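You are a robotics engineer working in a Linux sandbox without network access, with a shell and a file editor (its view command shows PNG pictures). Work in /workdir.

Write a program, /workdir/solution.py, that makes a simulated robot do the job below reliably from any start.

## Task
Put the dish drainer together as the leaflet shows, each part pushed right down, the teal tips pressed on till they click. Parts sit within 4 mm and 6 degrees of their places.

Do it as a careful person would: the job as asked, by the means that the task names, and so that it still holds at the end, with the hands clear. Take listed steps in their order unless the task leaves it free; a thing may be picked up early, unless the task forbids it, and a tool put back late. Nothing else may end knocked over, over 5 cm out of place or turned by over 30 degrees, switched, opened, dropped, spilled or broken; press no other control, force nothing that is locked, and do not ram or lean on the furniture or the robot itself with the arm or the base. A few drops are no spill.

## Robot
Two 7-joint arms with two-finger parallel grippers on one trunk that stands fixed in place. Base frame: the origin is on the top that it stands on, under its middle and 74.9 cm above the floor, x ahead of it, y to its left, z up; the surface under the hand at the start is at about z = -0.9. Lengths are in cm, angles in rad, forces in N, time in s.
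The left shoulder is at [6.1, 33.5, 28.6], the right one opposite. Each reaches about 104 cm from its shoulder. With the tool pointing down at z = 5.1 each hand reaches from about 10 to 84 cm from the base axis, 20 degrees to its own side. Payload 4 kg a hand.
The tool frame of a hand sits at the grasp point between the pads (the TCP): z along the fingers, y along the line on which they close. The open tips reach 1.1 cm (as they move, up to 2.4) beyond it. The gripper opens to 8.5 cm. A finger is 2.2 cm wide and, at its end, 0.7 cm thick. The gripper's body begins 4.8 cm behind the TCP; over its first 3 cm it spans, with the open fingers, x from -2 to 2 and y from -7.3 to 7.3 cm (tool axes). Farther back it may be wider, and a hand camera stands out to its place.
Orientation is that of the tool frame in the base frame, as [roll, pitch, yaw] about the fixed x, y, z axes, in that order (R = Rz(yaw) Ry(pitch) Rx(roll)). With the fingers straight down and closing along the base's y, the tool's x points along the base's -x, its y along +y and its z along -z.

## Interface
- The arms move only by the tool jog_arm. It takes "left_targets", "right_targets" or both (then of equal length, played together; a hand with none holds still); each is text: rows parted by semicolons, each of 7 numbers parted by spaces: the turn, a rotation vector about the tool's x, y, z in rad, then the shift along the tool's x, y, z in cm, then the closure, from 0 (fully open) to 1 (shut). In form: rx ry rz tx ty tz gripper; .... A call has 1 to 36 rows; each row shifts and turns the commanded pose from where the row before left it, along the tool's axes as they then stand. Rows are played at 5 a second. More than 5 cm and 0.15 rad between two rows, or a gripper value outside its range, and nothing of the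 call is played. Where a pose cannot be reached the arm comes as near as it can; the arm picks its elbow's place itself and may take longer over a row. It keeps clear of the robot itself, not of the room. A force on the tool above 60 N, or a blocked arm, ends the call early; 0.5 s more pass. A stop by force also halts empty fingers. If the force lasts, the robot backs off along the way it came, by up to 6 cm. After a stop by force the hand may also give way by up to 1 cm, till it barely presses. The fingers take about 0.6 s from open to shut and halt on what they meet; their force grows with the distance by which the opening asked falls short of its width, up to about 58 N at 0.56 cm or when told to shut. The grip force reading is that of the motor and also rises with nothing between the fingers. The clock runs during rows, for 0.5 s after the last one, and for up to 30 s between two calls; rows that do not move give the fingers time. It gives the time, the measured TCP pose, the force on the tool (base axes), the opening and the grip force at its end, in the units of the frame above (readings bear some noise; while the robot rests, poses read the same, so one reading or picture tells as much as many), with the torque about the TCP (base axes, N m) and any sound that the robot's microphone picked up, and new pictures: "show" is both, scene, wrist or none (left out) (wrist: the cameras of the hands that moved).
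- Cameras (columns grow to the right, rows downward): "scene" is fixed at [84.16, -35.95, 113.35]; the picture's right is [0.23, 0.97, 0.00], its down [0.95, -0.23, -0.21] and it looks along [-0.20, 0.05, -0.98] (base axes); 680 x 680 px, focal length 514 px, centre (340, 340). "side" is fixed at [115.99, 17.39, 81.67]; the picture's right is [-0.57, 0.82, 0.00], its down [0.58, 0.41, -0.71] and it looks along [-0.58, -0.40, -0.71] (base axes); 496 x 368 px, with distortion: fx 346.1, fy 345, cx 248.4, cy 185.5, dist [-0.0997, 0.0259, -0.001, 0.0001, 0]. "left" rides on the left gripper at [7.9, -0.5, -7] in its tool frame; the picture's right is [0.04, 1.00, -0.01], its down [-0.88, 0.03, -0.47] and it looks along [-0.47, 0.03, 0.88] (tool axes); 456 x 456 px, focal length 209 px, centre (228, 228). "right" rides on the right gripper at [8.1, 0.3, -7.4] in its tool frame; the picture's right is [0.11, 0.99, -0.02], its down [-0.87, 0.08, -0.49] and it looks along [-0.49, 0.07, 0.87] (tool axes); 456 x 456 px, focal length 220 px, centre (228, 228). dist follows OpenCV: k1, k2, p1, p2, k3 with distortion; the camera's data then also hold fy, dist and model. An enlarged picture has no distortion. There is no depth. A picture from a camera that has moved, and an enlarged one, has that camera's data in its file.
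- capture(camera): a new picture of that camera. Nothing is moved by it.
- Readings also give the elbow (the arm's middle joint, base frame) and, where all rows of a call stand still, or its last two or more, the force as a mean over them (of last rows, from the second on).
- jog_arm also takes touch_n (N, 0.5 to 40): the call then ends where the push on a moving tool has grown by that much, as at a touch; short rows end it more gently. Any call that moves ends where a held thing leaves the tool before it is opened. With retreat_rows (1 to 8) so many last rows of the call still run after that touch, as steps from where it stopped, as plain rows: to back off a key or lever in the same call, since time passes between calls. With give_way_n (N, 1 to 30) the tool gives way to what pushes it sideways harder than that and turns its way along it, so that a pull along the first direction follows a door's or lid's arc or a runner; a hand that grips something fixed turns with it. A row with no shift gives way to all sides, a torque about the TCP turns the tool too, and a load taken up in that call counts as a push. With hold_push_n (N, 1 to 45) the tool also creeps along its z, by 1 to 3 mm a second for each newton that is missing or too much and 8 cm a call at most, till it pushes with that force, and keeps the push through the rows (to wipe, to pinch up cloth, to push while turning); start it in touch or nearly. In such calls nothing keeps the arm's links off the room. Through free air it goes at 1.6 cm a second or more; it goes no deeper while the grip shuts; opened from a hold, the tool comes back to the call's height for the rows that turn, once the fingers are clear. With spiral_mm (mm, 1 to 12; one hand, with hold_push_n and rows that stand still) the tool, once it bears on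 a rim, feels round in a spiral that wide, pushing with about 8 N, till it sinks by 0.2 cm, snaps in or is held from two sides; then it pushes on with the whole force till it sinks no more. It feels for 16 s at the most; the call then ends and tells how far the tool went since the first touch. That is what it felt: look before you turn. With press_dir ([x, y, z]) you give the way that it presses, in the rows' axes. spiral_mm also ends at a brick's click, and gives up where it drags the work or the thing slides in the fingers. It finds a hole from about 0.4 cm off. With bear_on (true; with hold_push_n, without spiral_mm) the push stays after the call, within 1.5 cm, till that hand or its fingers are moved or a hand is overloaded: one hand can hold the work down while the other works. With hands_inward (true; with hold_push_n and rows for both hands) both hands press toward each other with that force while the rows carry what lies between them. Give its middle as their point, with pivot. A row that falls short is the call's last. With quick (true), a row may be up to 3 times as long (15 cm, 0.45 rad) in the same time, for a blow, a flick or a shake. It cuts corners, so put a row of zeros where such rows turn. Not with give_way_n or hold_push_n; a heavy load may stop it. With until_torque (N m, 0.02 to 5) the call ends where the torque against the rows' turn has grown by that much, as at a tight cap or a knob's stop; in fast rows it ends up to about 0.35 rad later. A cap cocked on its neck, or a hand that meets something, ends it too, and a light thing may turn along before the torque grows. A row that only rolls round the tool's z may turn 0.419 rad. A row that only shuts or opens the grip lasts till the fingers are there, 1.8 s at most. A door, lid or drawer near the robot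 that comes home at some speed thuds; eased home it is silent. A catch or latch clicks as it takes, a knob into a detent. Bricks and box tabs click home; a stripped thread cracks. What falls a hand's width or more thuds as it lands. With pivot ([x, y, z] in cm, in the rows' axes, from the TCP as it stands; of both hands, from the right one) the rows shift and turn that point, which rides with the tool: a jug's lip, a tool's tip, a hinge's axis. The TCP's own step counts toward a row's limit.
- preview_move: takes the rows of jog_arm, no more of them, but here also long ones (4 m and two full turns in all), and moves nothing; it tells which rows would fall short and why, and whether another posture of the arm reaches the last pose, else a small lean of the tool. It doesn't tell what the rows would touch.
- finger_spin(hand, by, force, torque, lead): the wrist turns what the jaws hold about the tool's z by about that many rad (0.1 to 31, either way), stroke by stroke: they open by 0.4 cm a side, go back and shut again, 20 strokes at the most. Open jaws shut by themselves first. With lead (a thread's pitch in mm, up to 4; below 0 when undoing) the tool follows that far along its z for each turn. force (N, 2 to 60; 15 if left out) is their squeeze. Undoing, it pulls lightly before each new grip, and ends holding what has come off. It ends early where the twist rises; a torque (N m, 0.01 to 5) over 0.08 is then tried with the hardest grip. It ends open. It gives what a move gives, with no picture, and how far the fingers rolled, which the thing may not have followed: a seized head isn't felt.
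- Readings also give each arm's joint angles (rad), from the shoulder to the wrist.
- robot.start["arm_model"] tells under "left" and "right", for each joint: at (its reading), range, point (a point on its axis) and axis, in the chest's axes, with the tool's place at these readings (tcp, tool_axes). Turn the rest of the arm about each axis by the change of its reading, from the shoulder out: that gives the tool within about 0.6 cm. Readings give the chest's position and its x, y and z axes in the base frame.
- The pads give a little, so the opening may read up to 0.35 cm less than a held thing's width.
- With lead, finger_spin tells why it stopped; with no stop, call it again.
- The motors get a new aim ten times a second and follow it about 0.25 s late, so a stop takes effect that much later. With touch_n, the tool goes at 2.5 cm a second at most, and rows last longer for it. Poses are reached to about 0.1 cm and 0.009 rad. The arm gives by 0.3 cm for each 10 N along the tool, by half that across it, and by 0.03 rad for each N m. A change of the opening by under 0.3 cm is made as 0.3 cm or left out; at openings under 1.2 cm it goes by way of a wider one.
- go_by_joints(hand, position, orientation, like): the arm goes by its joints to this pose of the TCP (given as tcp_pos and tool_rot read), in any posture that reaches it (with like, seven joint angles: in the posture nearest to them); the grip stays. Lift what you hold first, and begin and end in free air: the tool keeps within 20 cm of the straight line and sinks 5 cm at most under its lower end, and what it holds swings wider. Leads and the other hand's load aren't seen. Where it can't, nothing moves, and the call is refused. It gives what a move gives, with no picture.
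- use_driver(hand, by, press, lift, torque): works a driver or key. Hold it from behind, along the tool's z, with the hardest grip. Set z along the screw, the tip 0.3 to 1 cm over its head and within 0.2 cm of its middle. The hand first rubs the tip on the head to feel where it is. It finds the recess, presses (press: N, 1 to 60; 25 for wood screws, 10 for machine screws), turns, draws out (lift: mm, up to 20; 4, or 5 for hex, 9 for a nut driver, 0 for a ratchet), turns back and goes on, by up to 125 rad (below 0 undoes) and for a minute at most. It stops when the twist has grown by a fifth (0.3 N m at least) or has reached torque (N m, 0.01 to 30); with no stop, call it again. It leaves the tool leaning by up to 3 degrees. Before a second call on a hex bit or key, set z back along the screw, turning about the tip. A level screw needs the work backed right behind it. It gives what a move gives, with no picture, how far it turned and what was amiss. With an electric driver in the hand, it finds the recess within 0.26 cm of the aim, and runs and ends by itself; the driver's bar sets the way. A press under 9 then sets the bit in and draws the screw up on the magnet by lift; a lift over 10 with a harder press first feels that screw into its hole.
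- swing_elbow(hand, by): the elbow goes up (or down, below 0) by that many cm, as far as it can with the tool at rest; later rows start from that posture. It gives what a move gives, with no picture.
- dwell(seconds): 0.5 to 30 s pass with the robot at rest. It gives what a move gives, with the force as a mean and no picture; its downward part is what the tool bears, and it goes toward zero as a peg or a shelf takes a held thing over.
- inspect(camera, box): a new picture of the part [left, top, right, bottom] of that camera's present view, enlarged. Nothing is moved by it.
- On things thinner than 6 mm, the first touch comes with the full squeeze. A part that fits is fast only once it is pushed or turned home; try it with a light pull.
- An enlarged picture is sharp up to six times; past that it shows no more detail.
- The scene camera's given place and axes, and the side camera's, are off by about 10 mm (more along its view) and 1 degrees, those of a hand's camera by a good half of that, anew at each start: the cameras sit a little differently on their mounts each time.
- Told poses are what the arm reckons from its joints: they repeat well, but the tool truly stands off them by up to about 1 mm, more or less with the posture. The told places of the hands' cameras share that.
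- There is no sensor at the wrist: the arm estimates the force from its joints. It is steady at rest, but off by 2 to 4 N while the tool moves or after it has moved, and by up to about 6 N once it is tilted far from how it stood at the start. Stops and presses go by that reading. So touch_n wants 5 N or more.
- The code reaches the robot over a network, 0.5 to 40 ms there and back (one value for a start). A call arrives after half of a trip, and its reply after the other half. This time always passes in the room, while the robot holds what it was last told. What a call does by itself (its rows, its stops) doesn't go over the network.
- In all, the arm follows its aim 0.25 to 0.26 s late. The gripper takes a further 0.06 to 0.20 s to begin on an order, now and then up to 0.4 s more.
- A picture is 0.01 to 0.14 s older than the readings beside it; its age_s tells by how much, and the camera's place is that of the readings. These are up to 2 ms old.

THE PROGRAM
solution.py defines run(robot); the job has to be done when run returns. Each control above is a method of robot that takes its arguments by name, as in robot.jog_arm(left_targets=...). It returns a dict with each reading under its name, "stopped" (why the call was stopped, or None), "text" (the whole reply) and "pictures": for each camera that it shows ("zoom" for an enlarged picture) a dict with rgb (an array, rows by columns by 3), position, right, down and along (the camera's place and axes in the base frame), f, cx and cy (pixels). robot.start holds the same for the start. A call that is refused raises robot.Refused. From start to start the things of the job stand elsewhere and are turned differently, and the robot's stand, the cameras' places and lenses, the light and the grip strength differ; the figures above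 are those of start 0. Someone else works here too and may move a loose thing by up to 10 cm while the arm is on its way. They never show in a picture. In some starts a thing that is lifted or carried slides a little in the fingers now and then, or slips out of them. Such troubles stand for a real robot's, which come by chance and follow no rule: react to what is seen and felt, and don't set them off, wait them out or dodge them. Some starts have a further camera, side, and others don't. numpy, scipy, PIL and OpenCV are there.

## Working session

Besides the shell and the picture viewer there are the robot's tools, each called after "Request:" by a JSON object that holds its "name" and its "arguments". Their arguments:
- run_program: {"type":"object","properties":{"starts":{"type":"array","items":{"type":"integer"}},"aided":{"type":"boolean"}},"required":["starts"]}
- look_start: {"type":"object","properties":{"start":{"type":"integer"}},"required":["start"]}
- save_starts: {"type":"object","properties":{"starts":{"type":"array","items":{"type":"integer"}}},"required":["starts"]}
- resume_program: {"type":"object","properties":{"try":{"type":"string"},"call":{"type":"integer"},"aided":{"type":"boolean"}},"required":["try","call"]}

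Start 0 reads:
t: 0.0
left_tcp_pos: [53.83, 7.75, 33.58]
left_tool_rot: [3.141, 0.001, 3.14]
left_force: [0.0, 0.0, 0.0]
left_torque: [0.0, 0.0, 0.0]
left_gripper_width: 8.51
left_finger_force: 0.2
left_joint angles: [0.274, 0.606, -0.45, 0.979, 0.251, 1.602, 2.499]
left_elbow: [28.98, 27.2, 63.3]
right_tcp_pos: [27.65, -75.37, 25.22]
right_tool_rot: [-3.14, 0.0, 3.14]
right_force: [0.0, 0.0, 0.0]
right_torque: [0.0, 0.0, 0.0]
right_gripper_width: 8.51
right_finger_force: 0.1
right_joint angles: [-0.819, 0.454, 0.433, 1.484, -0.195, 1.246, -1.869]
right_elbow: [18.3, -47.0, 66.28]
chest position: [-0.0, -0.01, 28.58]
chest axes: [[1.0, -0.0004, 0.0], [0.0004, 1.0, 0.0], [0.0, 0.0, 1.0]]
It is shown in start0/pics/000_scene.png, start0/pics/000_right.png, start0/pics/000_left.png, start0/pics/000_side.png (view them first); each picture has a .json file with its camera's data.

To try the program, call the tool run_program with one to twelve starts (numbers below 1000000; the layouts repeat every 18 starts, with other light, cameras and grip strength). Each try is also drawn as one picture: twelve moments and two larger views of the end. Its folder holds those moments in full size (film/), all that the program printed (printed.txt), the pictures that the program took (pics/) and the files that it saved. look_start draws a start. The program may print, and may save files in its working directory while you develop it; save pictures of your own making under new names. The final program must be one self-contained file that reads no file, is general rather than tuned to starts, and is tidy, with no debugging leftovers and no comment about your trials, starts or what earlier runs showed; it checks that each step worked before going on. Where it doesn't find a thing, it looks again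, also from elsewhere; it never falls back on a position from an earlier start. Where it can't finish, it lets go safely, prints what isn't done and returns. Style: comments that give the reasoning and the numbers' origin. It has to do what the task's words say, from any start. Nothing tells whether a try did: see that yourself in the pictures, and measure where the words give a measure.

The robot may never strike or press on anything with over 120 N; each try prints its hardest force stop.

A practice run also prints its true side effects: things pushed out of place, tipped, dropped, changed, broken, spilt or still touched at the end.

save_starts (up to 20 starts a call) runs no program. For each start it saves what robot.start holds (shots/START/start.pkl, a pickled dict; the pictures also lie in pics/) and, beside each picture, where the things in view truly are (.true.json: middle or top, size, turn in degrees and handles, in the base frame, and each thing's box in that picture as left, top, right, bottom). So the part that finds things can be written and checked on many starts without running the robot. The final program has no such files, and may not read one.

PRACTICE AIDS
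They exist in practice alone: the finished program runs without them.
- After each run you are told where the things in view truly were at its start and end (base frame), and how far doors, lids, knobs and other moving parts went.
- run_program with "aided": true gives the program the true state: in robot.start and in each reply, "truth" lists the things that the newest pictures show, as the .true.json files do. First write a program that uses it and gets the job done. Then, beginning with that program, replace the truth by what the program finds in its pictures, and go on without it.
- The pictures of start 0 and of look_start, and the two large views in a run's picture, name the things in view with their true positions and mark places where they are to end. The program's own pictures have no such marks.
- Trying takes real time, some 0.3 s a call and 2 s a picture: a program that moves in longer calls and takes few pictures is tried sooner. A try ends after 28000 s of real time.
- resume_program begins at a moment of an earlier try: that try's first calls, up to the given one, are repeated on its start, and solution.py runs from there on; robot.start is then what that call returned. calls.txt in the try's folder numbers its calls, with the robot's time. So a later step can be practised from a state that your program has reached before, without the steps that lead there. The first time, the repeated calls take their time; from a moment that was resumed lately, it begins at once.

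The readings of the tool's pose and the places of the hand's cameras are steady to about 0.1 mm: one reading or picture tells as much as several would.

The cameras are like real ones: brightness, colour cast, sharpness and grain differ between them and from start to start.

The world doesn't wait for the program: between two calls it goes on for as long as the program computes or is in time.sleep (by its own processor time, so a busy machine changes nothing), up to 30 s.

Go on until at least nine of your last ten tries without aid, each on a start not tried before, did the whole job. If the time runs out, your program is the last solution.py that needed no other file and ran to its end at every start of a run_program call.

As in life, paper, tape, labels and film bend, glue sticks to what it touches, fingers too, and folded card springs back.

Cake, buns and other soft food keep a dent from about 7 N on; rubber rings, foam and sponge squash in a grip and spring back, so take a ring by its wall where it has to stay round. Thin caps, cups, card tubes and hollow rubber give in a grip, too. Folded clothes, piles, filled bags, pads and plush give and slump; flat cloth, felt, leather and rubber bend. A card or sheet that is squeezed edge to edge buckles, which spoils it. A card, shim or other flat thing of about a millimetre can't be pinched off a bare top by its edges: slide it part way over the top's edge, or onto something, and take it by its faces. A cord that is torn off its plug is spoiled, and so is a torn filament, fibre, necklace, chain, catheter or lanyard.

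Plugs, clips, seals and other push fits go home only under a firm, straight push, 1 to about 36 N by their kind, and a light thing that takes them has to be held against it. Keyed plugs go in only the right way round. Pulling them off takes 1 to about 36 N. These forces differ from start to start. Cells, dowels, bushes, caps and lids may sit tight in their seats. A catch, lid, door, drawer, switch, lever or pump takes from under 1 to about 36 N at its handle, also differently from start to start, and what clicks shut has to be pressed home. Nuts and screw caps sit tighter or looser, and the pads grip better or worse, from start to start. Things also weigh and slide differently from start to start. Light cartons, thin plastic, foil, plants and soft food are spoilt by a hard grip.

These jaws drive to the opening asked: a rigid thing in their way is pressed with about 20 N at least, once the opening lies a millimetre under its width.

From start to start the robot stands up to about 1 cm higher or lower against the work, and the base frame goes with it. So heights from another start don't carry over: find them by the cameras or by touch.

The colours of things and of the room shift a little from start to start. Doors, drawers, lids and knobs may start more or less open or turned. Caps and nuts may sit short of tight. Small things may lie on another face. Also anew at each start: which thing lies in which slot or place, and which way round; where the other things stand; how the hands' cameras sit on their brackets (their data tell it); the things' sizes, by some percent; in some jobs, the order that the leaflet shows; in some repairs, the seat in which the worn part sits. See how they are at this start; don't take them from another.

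```bash
cd /workdir; ls -laR . | head -50; cat start0/pics/*.json; nproc; free -g; python3 -V; pip list 2>/dev/null
```

```text
.:
total 16
drwxr-xr-x  4 agent agent 4096 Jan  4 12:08 .
drwxr-xr-x 22 root  root  4096 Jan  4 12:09 ..
drwxr-xr-x  2 agent agent 4096 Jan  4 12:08 pics
drwxr-xr-x  3 agent agent 4096 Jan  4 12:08 start0

./pics:
total 8
drwxr-xr-x 2 agent agent 4096 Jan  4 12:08 .
drwxr-xr-x 4 agent agent 4096 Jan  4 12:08 ..

./start0:
total 12
drwxr-xr-x 3 agent agent 4096 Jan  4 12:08 .
drwxr-xr-x 4 agent agent 4096 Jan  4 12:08 ..
drwxr-xr-x 2 agent agent 4096 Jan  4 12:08 pics

./start0/pics:
total 1560
drwxr-xr-x 2 agent agent   4096 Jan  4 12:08 .
drwxr-xr-x 3 agent agent   4096 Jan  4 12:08 ..
-rw-r--r-- 1 agent agent    192 Jan  1  1970 000_left.json
-rw-r--r-- 1 agent agent 259082 Jan  1  1970 000_left.png
-rw-r--r-- 1 agent agent    196 Jan  1  1970 000_right.json
-rw-r--r-- 1 agent agent 245236 Jan  1  1970 000_right.png
-rw-r--r-- 1 agent agent    196 Jan  1  1970 000_scene.json
-rw-r--r-- 1 agent agent 750276 Jan  1  1970 000_scene.png
-rw-r--r-- 1 agent agent    274 Jan  1  1970 000_side.json
-rw-r--r-- 1 agent agent 308465 Jan  1  1970 000_side.png
{"position": [45.99, 7.3, 40.62], "right": [-0.0406, 0.999, 0.0139], "down": [0.8802, 0.0293, 0.4738], "along": [0.4729, 0.0314, -0.8806], "f": 208.7, "cx": 228.0, "cy": 228.0, "age_s": 0.139}{"position": [19.55, -75.11, 32.56], "right": [-0.1053, 0.9943, 0.0188], "down": [0.8654, 0.0824, 0.4943], "along": [0.4899, 0.0683, -0.8691], "f": 219.8, "cx": 228.0, "cy": 228.0, "age_s": 0.128}{"position": [84.16, -35.95, 113.35], "right": [0.2345, 0.9721, 0.0], "down": [0.9504, -0.2293, -0.2101], "along": [-0.2043, 0.0493, -0.9777], "f": 513.7, "cx": 340.0, "cy": 340.0, "age_s": 0.139}{"position": [115.99,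 17.39, 81.67], "right": [-0.5726, 0.8199, 0.0], "down": [0.5803, 0.4053, -0.7064], "along": [-0.5792, -0.4045, -0.7078], "f": 346.1, "cx": 248.4, "cy": 185.5, "fy": 345.0, "dist": [-0.0997, 0.0259, -0.001, 0.0001, 0], "model": "radial", "age_s": 0.123}2
               total        used        free      shared  buff/cache   available
Mem:               3           0           3           0           0           3
Swap:              0           0           0
Python 3.13.15
```

View /workdir/start0/pics/000_scene.png

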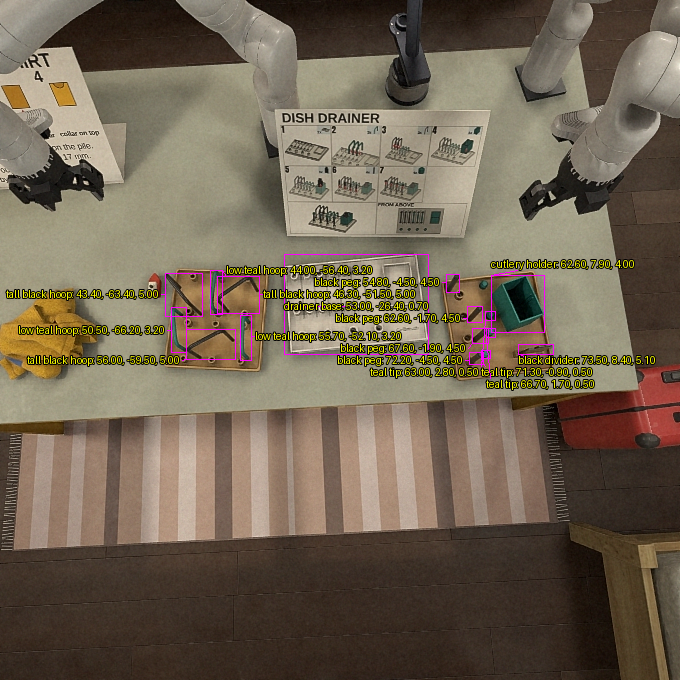

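View /workdir/start0/pics/000_left.png

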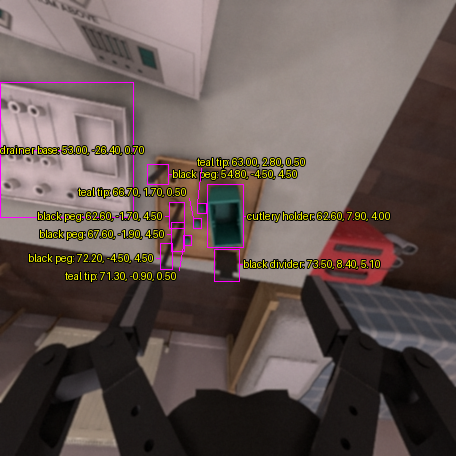

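View /workdir/start0/pics/000_right.png

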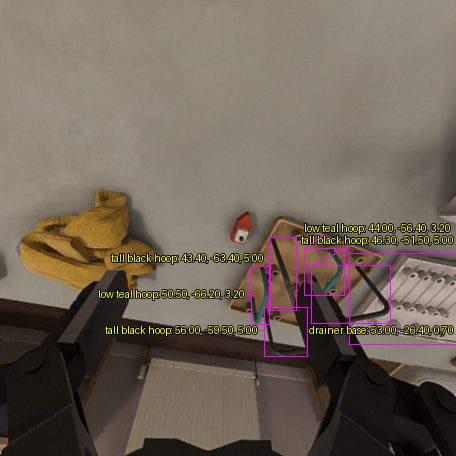

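View /workdir/start0/pics/000_side.png

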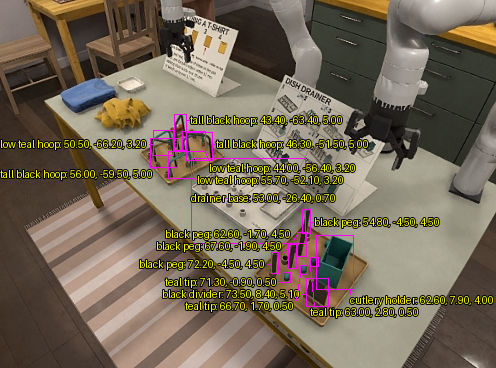

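Request:
{"name": "save_starts", "arguments": {"starts": [0,1,2,3,4,5,6,7,8,9,10,11,12,13,14,15,16,17]}}

```text
shots/0: start.pkl, pics/000_scene.true.json, pics/000_right.true.json, pics/000_left.true.json, pics/000_side.true.json
shots/1: start.pkl, pics/000_scene.true.json, pics/000_right.true.json, pics/000_left.true.json, pics/000_side.true.json
shots/2: start.pkl, pics/000_scene.true.json, pics/000_right.true.json, pics/000_left.true.json, pics/000_side.true.json
shots/3: start.pkl, pics/000_scene.true.json, pics/000_right.true.json, pics/000_left.true.json, pics/000_side.true.json
shots/4: start.pkl, pics/000_scene.true.json, pics/000_right.true.json, pics/000_left.true.json, pics/000_side.true.json
shots/5: start.pkl, pics/000_scene.true.json, pics/000_right.true.json, pics/000_left.true.json, pics/000_side.true.json
shots/6: start.pkl, pics/000_scene.true.json, pics/000_right.true.json, pics/000_left.true.json, pics/000_side.true.json
shots/7: start.pkl, pics/000_scene.true.json, pics/000_right.true.json, pics/000_left.true.json, pics/000_side.true.json
start 8: the simulator could not run this start; take another
shots/9: start.pkl, pics/000_scene.true.json, pics/000_right.true.json, pics/000_left.true.json, pics/000_side.true.json
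shots/10: start.pkl, pics/000_scene.true.json, pics/000_right.true.json, pics/000_left.true.json, pics/000_side.true.json
shots/11: start.pkl, pics/000_scene.true.json, pics/000_right.true.json, pics/000_left.true.json, pics/000_side.true.json
shots/12: start.pkl, pics/000_scene.true.json, pics/000_right.true.json, pics/000_left.true.json, pics/000_side.true.json
shots/13: start.pkl, pics/000_scene.true.json, pics/000_right.true.json, pics/000_left.true.json, pics/000_side.true.json
shots/14: start.pkl, pics/000_scene.true.json, pics/000_right.true.json, pics/000_left.true.json, pics/000_side.true.json
shots/15: start.pkl, pics/000_scene.true.json, pics/000_right.true.json, pics/000_left.true.json, pics/000_side.true.json
shots/16: start.pkl, pics/000_scene.true.json, pics/000_right.true.json, pics/000_left.true.json, pics/000_side.true.json
shots/17: start.pkl, pics/000_scene.true.json, pics/000_right.true.json, pics/000_left.true.json, pics/000_side.true.json
```

```bash
cd /workdir; ls -R shots | head -40; ls pics | head -20; cat shots/0/pics/*scene*.true.json 2>/dev/null; python3 -c "
import numpy,scipy,cv2,PIL;print(numpy.__version__,scipy.__version__,cv2.__version__,PIL.__version__)"; python3 -c "import matplotlib" 
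```

```text
shots:
0
1
10
11
12
13
14
15
16
17
2
3
4
5
6
7
9

shots/0:
pics
start.pkl

shots/0/pics:
000_left.json
000_left.png
000_left.true.json
000_right.json
000_right.png
000_right.true.json
000_scene.json
000_scene.png
000_scene.true.json
000_side.json
000_side.png
000_side.true.json

shots/1:
pics
start.pkl
{"time_s": 0.0, "things": [{"name": "drainer base", "centre": [53.0, -26.4, 0.7], "size": [31.1, 20.8, 3.3], "yaw": 82.0, "tilt": 0, "foot_top_z": [-0.9, 2.4], "box": [284, 254, 428, 354]}, {"name": "tall black hoop", "centre": [43.4, -63.4, 5.0], "size": [0.8, 9.3, 10.9], "yaw": -64.0, "tilt": 0, "foot_top_z": [-0.4, 10.5], "box": [165, 273, 202, 316]}, {"name": "tall black hoop", "centre": [56.0, -59.5, 5.0], "size": [0.8, 9.3, 10.9], "yaw": 16.0, "tilt": 0, "foot_top_z": [-0.4, 10.5], "box": [186, 329, 235, 359]}, {"name": "tall black hoop", "centre": [46.3, -51.5, 5.0], "size": [0.8, 9.3, 10.9], "yaw": -157.0, "tilt": 0, "foot_top_z": [-0.4, 10.5], "box": [217, 276, 259, 313]}, {"name": "low teal hoop", "centre": [50.5, -66.2, 3.2], "size": [0.8, 9.3, 7.3], "yaw": -94.0, "tilt": 0, "foot_top_z": [-0.4, 6.9], "box": [171, 307, 186, 352]}, {"name": "low teal hoop", "centre": [44.0, -56.4, 3.2], "size": [0.8, 9.3, 7.3], "yaw": -106.0, "tilt": 0, "foot_top_z": [-0.4, 6.9], "box": [210, 270, 222, 314]}, {"name": "low teal hoop", "centre": [55.7, -52.1, 3.2], "size": [0.8, 9.3, 7.3], "yaw": -103.0, "tilt": 0, "foot_top_z": [-0.4, 6.9], "box": [240, 315, 251, 360]}, {"name": "black peg", "centre": [72.2, -4.5, 4.5], "size": [1.2, 1.2, 9.8], "yaw": 10.0, "tilt": 0, "foot_top_z": [-0.4, 9.3], "box": [469, 352, 483, 364]}, {"name": "black peg", "centre": [67.6, -1.9, 4.5], "size": [1.2, 1.2, 9.8], "yaw": 67.0, "tilt": 0, "foot_top_z": [-0.4, 9.3], "box": [472, 328,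 488, 343]}, {"name": "black peg", "centre": [62.6, -1.7, 4.5], "size": [1.2, 1.2, 9.8], "yaw": -170.0, "tilt": 0, "foot_top_z": [-0.4, 9.3], "box": [467, 306, 482, 322]}, {"name": "black peg", "centre": [54.8, -4.5, 4.5], "size": [1.2, 1.2, 9.8], "yaw": 169.0, "tilt": 0, "foot_top_z": [-0.4, 9.3], "box": [446, 274, 459, 292]}, {"name": "cutlery holder", "centre": [62.6, 7.9, 4.0], "size": [5.8, 9.3, 8.8], "yaw": -83.0, "tilt": 0, "foot_top_z": [-0.4, 8.4], "box": [491, 275, 544, 332]}, {"name": "black divider", "centre": [73.5, 8.4, 5.1], "size": [5.1, 0.4, 11.0], "yaw": 83.0, "tilt": 3, "foot_top_z": [-0.4, 10.6], "box": [518, 344, 553, 354]}, {"name": "teal tip", "centre": [71.3, -0.9, 0.5], "size": [1.8, 1.8, 1.9], "yaw": 178.0, "tilt": 0, "foot_top_z": [-0.4, 1.5], "box": [481, 350, 490, 358]}, {"name": "teal tip", "centre": [66.7, 1.7, 0.5], "size": [1.8, 1.8, 1.9], "yaw": 162.0, "tilt": 0, "foot_top_z": [-0.4, 1.5], "box": [486, 328, 495, 337]}, {"name": "teal tip", "centre": [63.0, 2.8, 0.5], "size": [1.8, 1.8, 1.9], "yaw": 111.0, "tilt": 0, "foot_top_z": [-0.4, 1.5], "box": [485, 311, 495, 320]}]}2.3.5 1.16.1 4.12.0 12.3.0Traceback (most recent call last):
  File "<string>", line 1, in <module>
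    import matplotlib
ModuleNotFoundError: No module named 'matplotlib'
```

```bash
cd /workdir; python3 -c "
import pickle
s=pickle.load(open('shots/0/start.pkl','rb'))
for k,v in s.items():
    if k=='pictures':
        for c,p in v.items(): print(c,{a:(b.shape if hasattr(b,'shape') and b.size>10 else b) for a,b in p.items()})
    else: print(k,':',v)
"
python3 -c "
import cv2,numpy as np,os
ims=[]
for i in [0,1,2,3,4,5]:
    ims.append(cv2.imread(f'shots/{i}/pics/000_scene.png'))
cv2.imwrite('/tmp/m.png',np.vstack([np.hstack(ims[:3]),np.hstack(ims[3:])]))
"
```

```text
stopped : None
text : t: 0.0
left_tcp_pos: [53.83, 7.75, 33.58]
left_tool_rot: [3.141, 0.001, 3.14]
left_force: [0.0, 0.0, 0.0]
left_torque: [0.0, 0.0, 0.0]
left_gripper_width: 8.51
left_finger_force: 0.2
left_joint angles: [0.274, 0.606, -0.45, 0.979, 0.251, 1.602, 2.499]
left_elbow: [28.98, 27.2, 63.3]
right_tcp_pos: [27.65, -75.37, 25.22]
right_tool_rot: [-3.14, 0.0, 3.14]
right_force: [0.0, 0.0, 0.0]
right_torque: [0.0, 0.0, 0.0]
right_gripper_width: 8.51
right_finger_force: 0.1
right_joint angles: [-0.819, 0.454, 0.433, 1.484, -0.195, 1.246, -1.869]
right_elbow: [18.3, -47.0, 66.28]
chest position: [-0.0, -0.01, 28.58]
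chest axes: [[1.0, -0.0004, 0.0], [0.0004, 1.0, 0.0], [0.0, 0.0, 1.0]]
t : 0.0
left_tcp_pos : [53.83, 7.75, 33.58]
left_tool_rot : [3.141, 0.001, 3.14]
left_force : [0.0, 0.0, 0.0]
left_torque : [0.0, 0.0, 0.0]
left_gripper_width : 8.51
left_finger_force : 0.2
left_joint angles : [0.274, 0.606, -0.45, 0.979, 0.251, 1.602, 2.499]
left_elbow : [28.98, 27.2, 63.3]
right_tcp_pos : [27.65, -75.37, 25.22]
right_tool_rot : [-3.14, 0.0, 3.14]
right_force : [0.0, 0.0, 0.0]
right_torque : [0.0, 0.0, 0.0]
right_gripper_width : 8.51
right_finger_force : 0.1
right_joint angles : [-0.819, 0.454, 0.433, 1.484, -0.195, 1.246, -1.869]
right_elbow : [18.3, -47.0, 66.28]
chest position : [-0.0, -0.01, 28.58]
chest axes : [[1.0, -0.0004, 0.0], [0.0004, 1.0, 0.0], [0.0, 0.0, 1.0]]
scene {'position': array([ 84.16, -35.95, 113.35]), 'right': array([0.2345, 0.9721, 0.    ]), 'down': array([ 0.9504, -0.2293, -0.2101]), 'along': array([-0.2043,  0.0493, -0.9777]), 'f': 513.7, 'cx': 340.0, 'cy': 340.0, 'age_s': 0.139, 'rgb': (680, 680, 3)}
right {'position': array([ 19.55, -75.11,  32.56]), 'right': array([-0.1053,  0.9943,  0.0188]), 'down': array([0.8654, 0.0824, 0.4943]), 'along': array([ 0.4899,  0.0683, -0.8691]), 'f': 219.8, 'cx': 228.0, 'cy': 228.0, 'age_s': 0.128, 'rgb': (456, 456, 3)}
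left {'position': array([45.99,  7.3 , 40.62]), 'right': array([-0.0406,  0.999 ,  0.0139]), 'down': array([0.8802, 0.0293, 0.4738]), 'along': array([ 0.4729,  0.0314, -0.8806]), 'f': 208.7, 'cx': 228.0, 'cy': 228.0, 'age_s': 0.139, 'rgb': (456, 456, 3)}
side {'position': array([115.99,  17.39,  81.67]), 'right': array([-0.5726,  0.8199,  0.    ]), 'down': array([ 0.5803,  0.4053, -0.7064]), 'along': array([-0.5792, -0.4045, -0.7078]), 'f': 346.1, 'cx': 248.4, 'cy': 185.5, 'fy': 345.0, 'dist': array([-0.0997,  0.0259, -0.001 ,  0.0001,  0.    ]), 'model': 'radial', 'age_s': 0.123, 'rgb': (368, 496, 3)}
arm_model : {'left': {'at': [0.27384, 0.6058, -0.44977, 0.97878, 0.25133, 1.60169, 2.49914], 'range': [[-3.05433, 3.05433], [-2.19911, 2.19911], [-3.05433, 3.05433], [0.03491, 2.53073], [-3.05433, 3.05433], [-2.04204, 2.04204], [-3.05433, 3.05433]], 'point': [[6.0, 33.0, -12.83], [6.15, 33.52, 0.0], [17.85, 30.89, 17.3], [29.01, 27.16, 34.75], [45.3, 14.18, 35.6], [53.77, 7.82, 35.95], [53.8, 7.79, 19.21]], 'axis': [[0.0, 0.0, -1.0], [0.2704, 0.9628, 0.0], [0.5482, -0.1539, 0.8221], [0.5876, 0.7704, -0.2476], [0.7998, -0.5994, 0.0332], [0.5997, 0.8003, 0.0011], [0.0025, -0.0005, -1.0]], 'slides': [False, False, False, False, False, False, False], 'tcp': [53.83, 7.79, 5.0], 'tool_axes': [[-1.0, 0.0007, -0.0025], [0.0007, 1.0, -0.0005], [0.0025, -0.0005, -1.0]]}, 'right': {'at': [-0.81821, 0.45361, 0.43249, 1.48301, -0.19478, 1.24582, -1.86855], 'range': [[-3.05433, 3.05433], [-2.19911, 2.19911], [-3.05433, 3.05433], [0.03491, 2.53073], [-3.05433, 3.05433], [-2.04204, 2.04204], [-3.05433, 3.05433]], 'point': [[6.0, -33.0, -12.83], [5.61, -33.37, 0.0], [11.44, -40.53, 18.91], [18.33, -47.04, 37.71], [24.7, -65.72, 30.97], [27.65, -75.32, 27.61], [27.68, -75.35, 10.86]], 'axis':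 [[0.0, 0.0, 1.0], [0.7299, 0.6836, 0.0], [-0.2996, 0.3199, -0.8989], [0.9202, 0.3457, -0.1837], [-0.2773, 0.9068, 0.3175], [0.9563, 0.2925, -0.0001], [-0.0005, 0.0018, 1.0]], 'slides': [False, False, False, False, False, False, False], 'tcp': [27.69, -75.37, -3.34], 'tool_axes': [[-1.0, 0.0009, -0.0005], [0.0009, 1.0, -0.0018], [0.0005, -0.0018, -1.0]]}}
```

View /tmp/m.png

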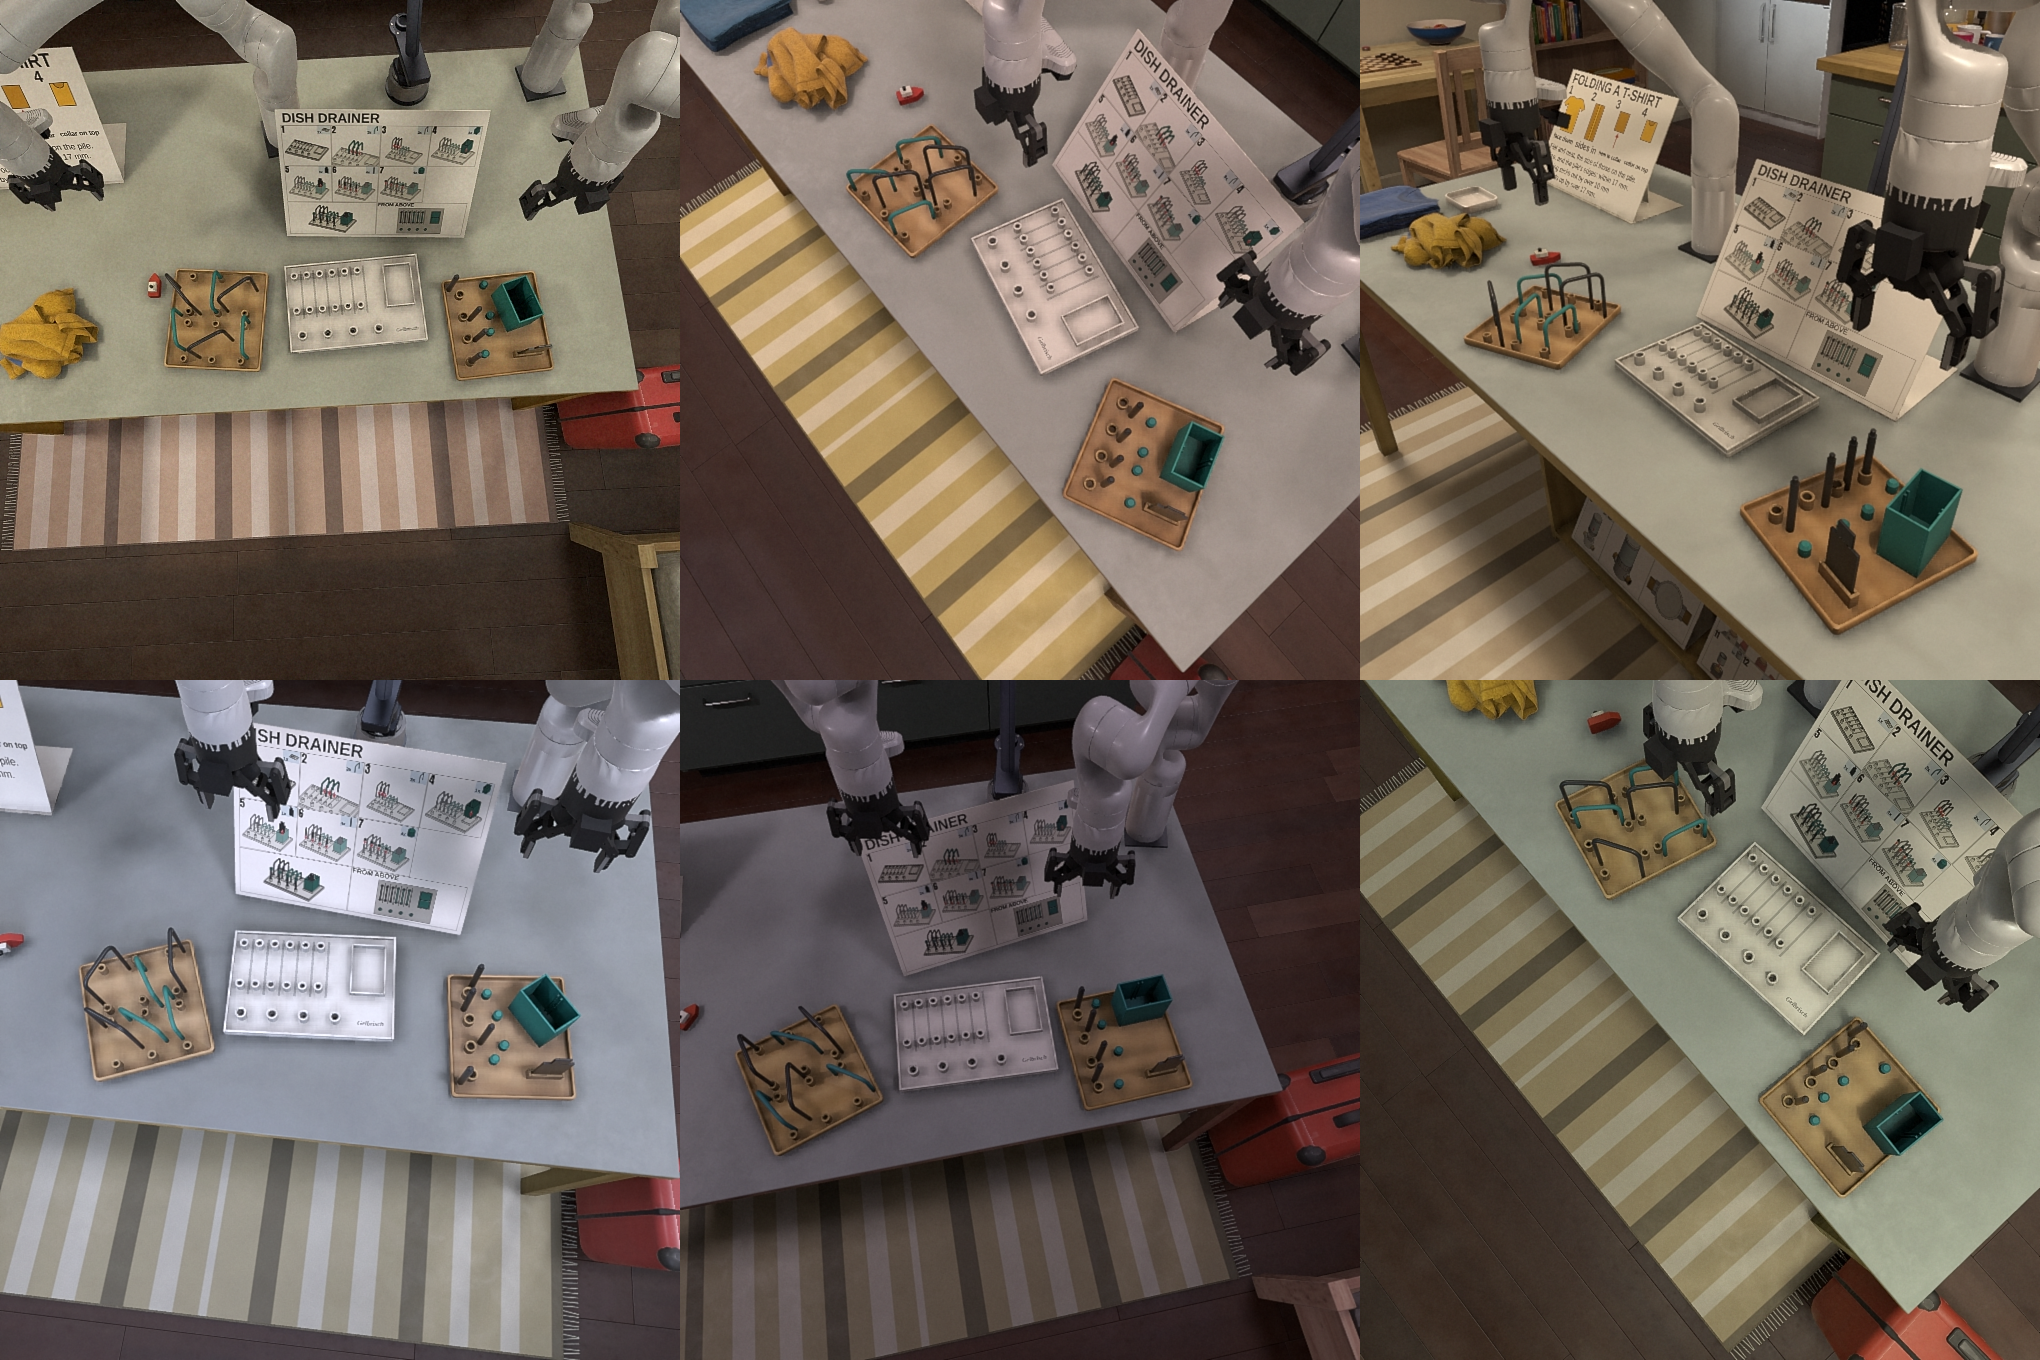

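```bash
cd /workdir; python3 -c "
import cv2,numpy as np,os
ims=[]
for i in [6,7,9,10,11,12,13,14,15,16,17,0]:
    ims.append(cv2.resize(cv2.imread(f'shots/{i}/pics/000_scene.png'),(500,500),interpolation=cv2.INTER_AREA))
cv2.imwrite('/tmp/m.png',np.vstack([np.hstack(ims[:4]),np.hstack(ims[4:8]),np.hstack(ims[8:])]))
"
python3 - <<'E'
import json,pickle,numpy as np,glob
for i in [0,1,2,3,4,5,6,7,9,10,11,12,13,14,15,16,17]:
    s=pickle.load(open(f'shots/{i}/start.pkl','rb'))
    th={}
    for f in glob.glob(f'shots/{i}/pics/*.true.json'):
        for t in json.load(open(f))['things']:
            th[(t['name'],tuple(t['centre']))]=t
    print(i,s['left_tcp_pos'],s['left_tool_rot'],s['right_tcp_pos'],s['right_tool_rot'],s['pictures']['scene']['position'],s['pictures']['scene']['f'],list(s['pictures']), s['pictures']['left']['f'],s['pictures']['right']['f'],[k for k in s['pictures'] if 'dist' in s['pictures'][k]])
    names=sorted(set(k[0] for k in th))
    for n in names:
        L=[t for k,t in th.items() if k[0]==n]
        if n in('drainer base','cutlery holder','black divider'): print('   ',n,L[0]['size'],L[0]['centre'],L[0]['yaw'],L[0]['tilt'],L[0]['foot_top_z'])
        else: print('   ',n,len(L),L[0]['size'],end=';')
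    print()
E
cat > solution.py <<'E'
import numpy as np
def proj(p,X):
    d=np.array(X)-p['position']
    return p['cx']+p['f']*d@p['right']/(d@p['along']),p['cy']+p['f']*d@p['down']/(d@p['along'])
def run(robot):
    robot.inspect(camera='scene',box=[270,100,500,250])
    robot.inspect(camera='scene',box=[270,110,385,200])
    robot.inspect(camera='scene',box=[375,110,490,200])
    robot.inspect(camera='scene',box=[275,160,385,245])
    robot.inspect(camera='scene',box=[370,160,480,245])
    robot.inspect(camera='scene',box=[280,245,435,360])
    robot.inspect(camera='scene',box=[438,265,560,385])
    robot.inspect(camera='scene',box=[155,260,275,380])
E
```

```text
0 [53.83, 7.75, 33.58] [3.141, 0.001, 3.14] [27.65, -75.37, 25.22] [-3.14, 0.0, 3.14] [ 84.16 -35.95 113.35] 513.7 ['scene', 'right', 'left', 'side'] 208.7 219.8 ['side']
    black divider [5.1, 0.4, 11.0] [73.5, 8.4, 5.1] 83.0 3 [-0.4, 10.6]
    black peg 4 [1.2, 1.2, 9.8];    cutlery holder [5.8, 9.3, 8.8] [62.6, 7.9, 4.0] -83.0 0 [-0.4, 8.4]
    drainer base [31.1, 20.8, 3.3] [53.0, -26.4, 0.7] 82.0 0 [-0.9, 2.4]
    low teal hoop 3 [0.8, 9.3, 7.3];    tall black hoop 3 [0.8, 9.3, 10.9];    teal tip 3 [1.8, 1.8, 1.9];
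1 [41.33, 20.18, 32.05] [-3.142, 0.0, 3.14] [48.59, -24.29, 24.67] [3.141, 0.002, 3.14] [ 79.22  25.42 100.34] 583.6 ['scene', 'right', 'left', 'side'] 227.9 237.2 ['side']
    black divider [4.9, 0.4, 10.6] [56.9, 34.9, 4.9] 124.0 1 [-0.4, 10.2]
    black peg 4 [1.2, 1.2, 9.4];    cutlery holder [5.6, 9.0, 8.5] [48.4, 30.1, 3.9] -58.0 0 [-0.4, 8.1]
    drainer base [30.0, 20.0, 3.2] [49.9, -9.2, 0.7] 84.0 0 [-0.9, 2.3]
    low teal hoop 3 [0.8, 9.0, 7.0];    tall black hoop 3 [0.8, 9.0, 10.5];    teal tip 3 [1.7, 1.7, 1.8];
2 [54.42, 37.81, 30.74] [-3.141, 0.0, 3.141] [49.93, -33.56, 24.4] [-3.141, 0.0, 3.14] [105.45  61.94  64.39] 685.4 ['scene', 'right', 'left', 'side'] 242.8 249.8 ['side']
    black divider [4.6, 0.4, 10.0] [59.7, 38.3, 4.7] 73.0 1 [-0.2, 9.7]
    black peg 4 [1.1, 1.1, 8.8];    cutlery holder [5.3, 8.5, 8.0] [48.3, 41.1, 3.8] 93.0 0 [-0.2, 7.7]
    drainer base [28.2, 18.8, 3.0] [42.2, 2.1, 0.8] 84.0 0 [-0.7, 2.3]
    low teal hoop 3 [0.8, 8.5, 6.6];    tall black hoop 3 [0.8, 8.5, 9.9];    teal tip 3 [1.6, 1.6, 1.7];
3 [43.47, 32.74, 31.44] [3.138, 0.002, -3.14] [44.6, -11.17, 29.48] [-3.141, 0.0, -3.141] [ 94.79  16.66 100.43] 604.5 ['scene', 'right', 'left', 'side'] 235.7 260.1 ['side']
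    black divider [4.7, 0.4, 10.2] [63.2, 42.2, 5.5] 103.0 0 [0.3, 10.6]
    black peg 4 [1.2, 1.2, 9.1];    cutlery holder [5.4, 8.7, 8.2] [53.7, 39.6, 4.4] 137.0 0 [0.3, 8.5]
    drainer base [28.9, 19.3, 3.1] [56.9, 0.9, 1.4] 101.0 0 [-0.1, 2.9]
    low teal hoop 3 [0.8, 8.7, 6.8];    tall black hoop 3 [0.8, 8.7, 10.1];    teal tip 3 [1.6, 1.6, 1.7];
4 [43.17, 15.79, 25.47] [3.141, 0.0, 3.141] [42.76, -17.03, 33.95] [3.141, 0.0, -3.141] [102.74   5.26 107.42] 563.1 ['scene', 'right', 'left', 'side'] 238.7 219.0 ['side']
    black divider [5.1, 0.4, 11.0] [67.6, 33.3, 5.5] 105.0 3 [0.0, 11.0]
    black peg 4 [1.2, 1.2, 9.8];    cutlery holder [5.8, 9.3, 8.8] [54.1, 29.1, 4.4] 16.0 0 [0.0, 8.8]
    drainer base [31.1, 20.8, 3.3] [60.7, -4.0, 1.1] 100.0 0 [-0.5, 2.8]
    low teal hoop 3 [0.8, 9.3, 7.3];    tall black hoop 3 [0.8, 9.3, 10.9];    teal tip 3 [1.8, 1.8, 1.9];
5 [43.16, 15.71, 25.95] [-3.14, -0.002, -3.136] [49.44, -22.6, 28.88] [3.141, 0.001, -3.141] [ 79.22  11.82 104.02] 624.1 ['scene', 'right', 'left', 'side'] 224.9 257.7 ['side']
    black divider [4.9, 0.4, 10.5] [63.8, 30.5, 4.9] 88.0 3 [-0.3, 10.2]
    black peg 4 [1.2, 1.2, 9.3];    cutlery holder [5.5, 8.9, 8.4] [53.5, 32.3, 3.9] -94.0 0 [-0.3, 8.1]
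    drainer base [29.7, 19.8, 3.2] [46.0, -3.8, 0.7] 94.0 0 [-0.8, 2.3]
    low teal hoop 3 [0.8, 8.9, 6.9];    tall black hoop 3 [0.8, 8.9, 10.4];    teal tip 3 [1.7, 1.7, 1.8];
6 [43.94, 13.47, 27.77] [3.142, 0.0, -3.142] [49.91, -21.42, 25.09] [-3.142, 0.0, 3.141] [ 91.29  -5.18 101.88] 558.2 ['scene', 'right', 'left', 'side'] 208.9 210.8 ['side']
    black divider [4.7, 0.4, 10.2] [66.5, 21.1, 5.5] 57.0 3 [0.3, 10.6]
    black peg 4 [1.2, 1.2, 9.1];    cutlery holder [5.4, 8.7, 8.2] [57.2, 25.9, 4.4] 158.0 0 [0.3, 8.5]
    drainer base [29.0, 19.3, 3.1] [48.2, -2.1, 1.4] -23.0 0 [-0.1, 3.0]
    low teal hoop 3 [0.8, 8.7, 6.8];    tall black hoop 3 [0.8, 8.7, 10.1];    teal tip 3 [1.6, 1.6, 1.7];
7 [49.11, 52.84, 27.34] [3.142, 0.0, -3.141] [35.31, -29.47, 33.91] [3.141, 0.0, 3.141] [ 95.87 -10.05 117.32] 507.0 ['scene', 'right', 'left', 'side'] 242.6 232.8 ['side']
    black divider [4.6, 0.4, 10.0] [65.5, 10.4, 4.9] 82.0 4 [-0.1, 9.9]
    black peg 4 [1.1, 1.1, 8.9];    cutlery holder [5.3, 8.5, 8.0] [55.2, 11.5, 3.9] 48.0 0 [-0.1, 7.9]
    drainer base [28.4, 18.9, 3.0] [40.5, -18.2, 0.9] 79.0 0 [-0.6, 2.4]
    low teal hoop 3 [0.8, 8.5, 6.6];    tall black hoop 3 [0.8, 8.5, 9.9];    teal tip 3 [1.6, 1.6, 1.7];
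9 [48.55, 24.4, 24.35] [-3.142, 0.0, -3.141] [44.61, -11.1, 32.78] [3.14, 0.0, -3.14] [ 79.55   4.76 106.55] 587.8 ['scene', 'right', 'left', 'side'] 212.4 226.0 ['side']
    black divider [4.8, 0.4, 10.4] [61.8, 37.7, 5.3] 84.0 1 [0.1, 10.6]
    black peg 4 [1.2, 1.2, 9.2];    cutlery holder [5.5, 8.9, 8.4] [50.4, 37.6, 4.3] -103.0 0 [0.1, 8.5]
    drainer base [29.5, 19.7, 3.1] [48.1, 2.8, 1.2] 89.0 0 [-0.4, 2.8]
    low teal hoop 3 [0.8, 8.9, 6.9];    tall black hoop 3 [0.8, 8.9, 10.3];    teal tip 3 [1.7, 1.7, 1.8];
10 [50.06, 21.18, 28.42] [3.141, 0.0, -3.14] [43.75, -14.13, 27.11] [-3.141, 0.0, -3.14] [132.79  77.8   81.13] 930.5 ['scene', 'right', 'left', 'side'] 259.3 231.6 ['side']
    black divider [5.1, 0.4, 11.0] [67.3, 32.8, 5.6] 87.0 3 [0.1, 11.1]
    black peg 4 [1.2, 1.2, 9.7];    cutlery holder [5.8, 9.3, 8.8] [56.3, 32.9, 4.5] 114.0 0 [0.1, 8.9]
    drainer base [31.1, 20.7, 3.3] [49.2, -2.9, 1.2] 88.0 0 [-0.4, 2.9]
    low teal hoop 3 [0.8, 9.3, 7.3];    tall black hoop 3 [0.8, 9.3, 10.9];    teal tip 3 [1.8, 1.8, 1.9];
11 [46.87, 27.49, 26.83] [3.142, 0.0, -3.14] [44.11, -12.94, 28.73] [3.142, 0.0, 3.142] [ 91.45  10.17 104.98] 634.1 ['scene', 'right', 'left', 'side'] 247.9 213.4 ['side']
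    black divider [5.1, 0.4, 11.0] [65.5, 34.4, 5.5] 104.0 3 [0.0, 11.0]
    black peg 4 [1.2, 1.2, 9.8];    cutlery holder [5.8, 9.3, 8.8] [56.2, 33.7, 4.4] -101.0 0 [0.0, 8.8]
    drainer base [31.1, 20.7, 3.3] [56.1, -5.5, 1.1] 111.0 0 [-0.6, 2.8]
    low teal hoop 3 [0.8, 9.3, 7.3];    tall black hoop 3 [0.8, 9.3, 10.9];    teal tip 3 [1.8, 1.8, 1.9];
12 [44.42, 11.85, 27.92] [-3.141, 0.0, 3.141] [52.54, -29.39, 26.89] [-3.14, 0.002, 3.142] [114.72  34.92  73.84] 682.5 ['scene', 'right', 'left', 'side'] 206.8 224.0 ['side']
    black divider [4.8, 0.4, 10.4] [70.9, 23.6, 5.0] 69.0 3 [-0.2, 10.2]
    black peg 4 [1.2, 1.2, 9.2];    cutlery holder [5.5, 8.9, 8.4] [62.0, 26.9, 4.0] -86.0 0 [-0.2, 8.2]
    drainer base [29.5, 19.7, 3.1] [51.2, -11.8, 0.9] 82.0 0 [-0.7, 2.5]
    low teal hoop 3 [0.8, 8.9, 6.9];    tall black hoop 3 [0.8, 8.9, 10.3];    teal tip 3 [1.7, 1.7, 1.8];
13 [42.63, 17.13, 30.36] [3.14, 0.0, -3.14] [50.86, -30.79, 28.12] [-3.141, 0.0, 3.142] [ 87.04 -15.27 104.17] 573.0 ['scene', 'right', 'left', 'side'] 220.1 225.9 ['side']
    black divider [5.1, 0.4, 11.0] [71.3, 24.6, 5.2] 87.0 1 [-0.3, 10.6]
    black peg 4 [1.2, 1.2, 9.7];    cutlery holder [5.8, 9.3, 8.8] [57.9, 25.3, 4.1] -100.0 0 [-0.3, 8.5]
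    drainer base [31.0, 20.7, 3.3] [52.3, -9.9, 0.8] 89.0 0 [-0.8, 2.5]
    low teal hoop 3 [0.8, 9.3, 7.2];    tall black hoop 3 [0.8, 9.3, 10.9];    teal tip 3 [1.8, 1.8, 1.9];
14 [46.63, 27.91, 30.01] [3.141, 0.002, 3.141] [37.24, -5.17, 30.69] [3.141, 0.0, -3.141] [135.17 105.74  42.57] 934.1 ['scene', 'right', 'left', 'side'] 209.6 219.7 ['side']
    black divider [4.7, 0.4, 10.2] [56.7, 46.1, 5.0] 126.0 1 [-0.1, 10.1]
    black peg 4 [1.1, 1.1, 9.0];    cutlery holder [5.4, 8.6, 8.1] [50.1, 39.5, 4.0] -26.0 0 [-0.1, 8.1]
    drainer base [28.7, 19.2, 3.1] [55.1, 6.4, 1.0] 92.0 0 [-0.6, 2.5]
    low teal hoop 3 [0.8, 8.6, 6.7];    tall black hoop 3 [0.8, 8.6, 10.1];    teal tip 3 [1.6, 1.6, 1.7];
15 [43.01, 16.26, 34.18] [-3.141, 0.0, -3.141] [48.57, -24.46, 27.02] [3.14, 0.002, 3.142] [ 79.07 -16.56 103.16] 589.5 ['scene', 'right', 'left', 'side'] 227.7 256.0 ['side']
    black divider [5.1, 0.4, 11.0] [61.1, 28.4, 5.7] 104.0 3 [0.2, 11.2]
    black peg 4 [1.3, 1.3, 9.8];    cutlery holder [5.8, 9.4, 8.9] [49.4, 28.3, 4.6] 111.0 0 [0.2, 9.0]
    drainer base [31.3, 20.8, 3.3] [46.0, -5.8, 1.3] 80.0 0 [-0.3, 3.0]
    low teal hoop 3 [0.8, 9.4, 7.3];    tall black hoop 3 [0.8, 9.4, 11.0];    teal tip 3 [1.8, 1.8, 1.9];
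16 [47.54, 54.76, 33.62] [-3.141, 0.0, 3.141] [37.44, 3.17, 29.38] [3.14, 0.0, -3.14] [28.74 98.58 48.63] 753.1 ['scene', 'right', 'left', 'side'] 222.7 223.9 ['side']
    black divider [4.6, 0.4, 10.0] [37.3, 51.9, 5.1] 130.0 3 [0.0, 10.1]
    black peg 4 [1.1, 1.1, 8.9];    cutlery holder [5.3, 8.5, 8.0] [28.3, 45.1, 4.1] -62.0 0 [0.1, 8.1]
    drainer base [28.3, 18.9, 3.0] [44.9, 13.6, 1.1] 114.0 0 [-0.4, 2.6]
    low teal hoop 3 [0.8, 8.5, 6.6];    tall black hoop 3 [0.8, 8.5, 9.9];    teal tip 3 [1.6, 1.6, 1.7];
17 [41.16, 20.41, 26.64] [-3.14, 0.0, 3.141] [54.03, -22.67, 24.64] [3.141, 0.0, 3.142] [112.74  67.76  53.57] 754.9 ['scene', 'right', 'left', 'side'] 222.8 251.7 ['side']
    black divider [5.0, 0.4, 10.9] [68.5, 35.1, 5.5] 107.0 3 [0.0, 10.9]
    black peg 4 [1.2, 1.2, 9.6];    cutlery holder [5.7, 9.2, 8.7] [57.0, 32.7, 4.4] -75.0 0 [0.1, 8.8]
    drainer base [30.8, 20.5, 3.3] [53.6, -4.6, 1.2] 94.0 0 [-0.5, 2.8]
    low teal hoop 3 [0.8, 9.2, 7.2];    tall black hoop 3 [0.8, 9.2, 10.8];    teal tip 3 [1.7, 1.7, 1.8];
```

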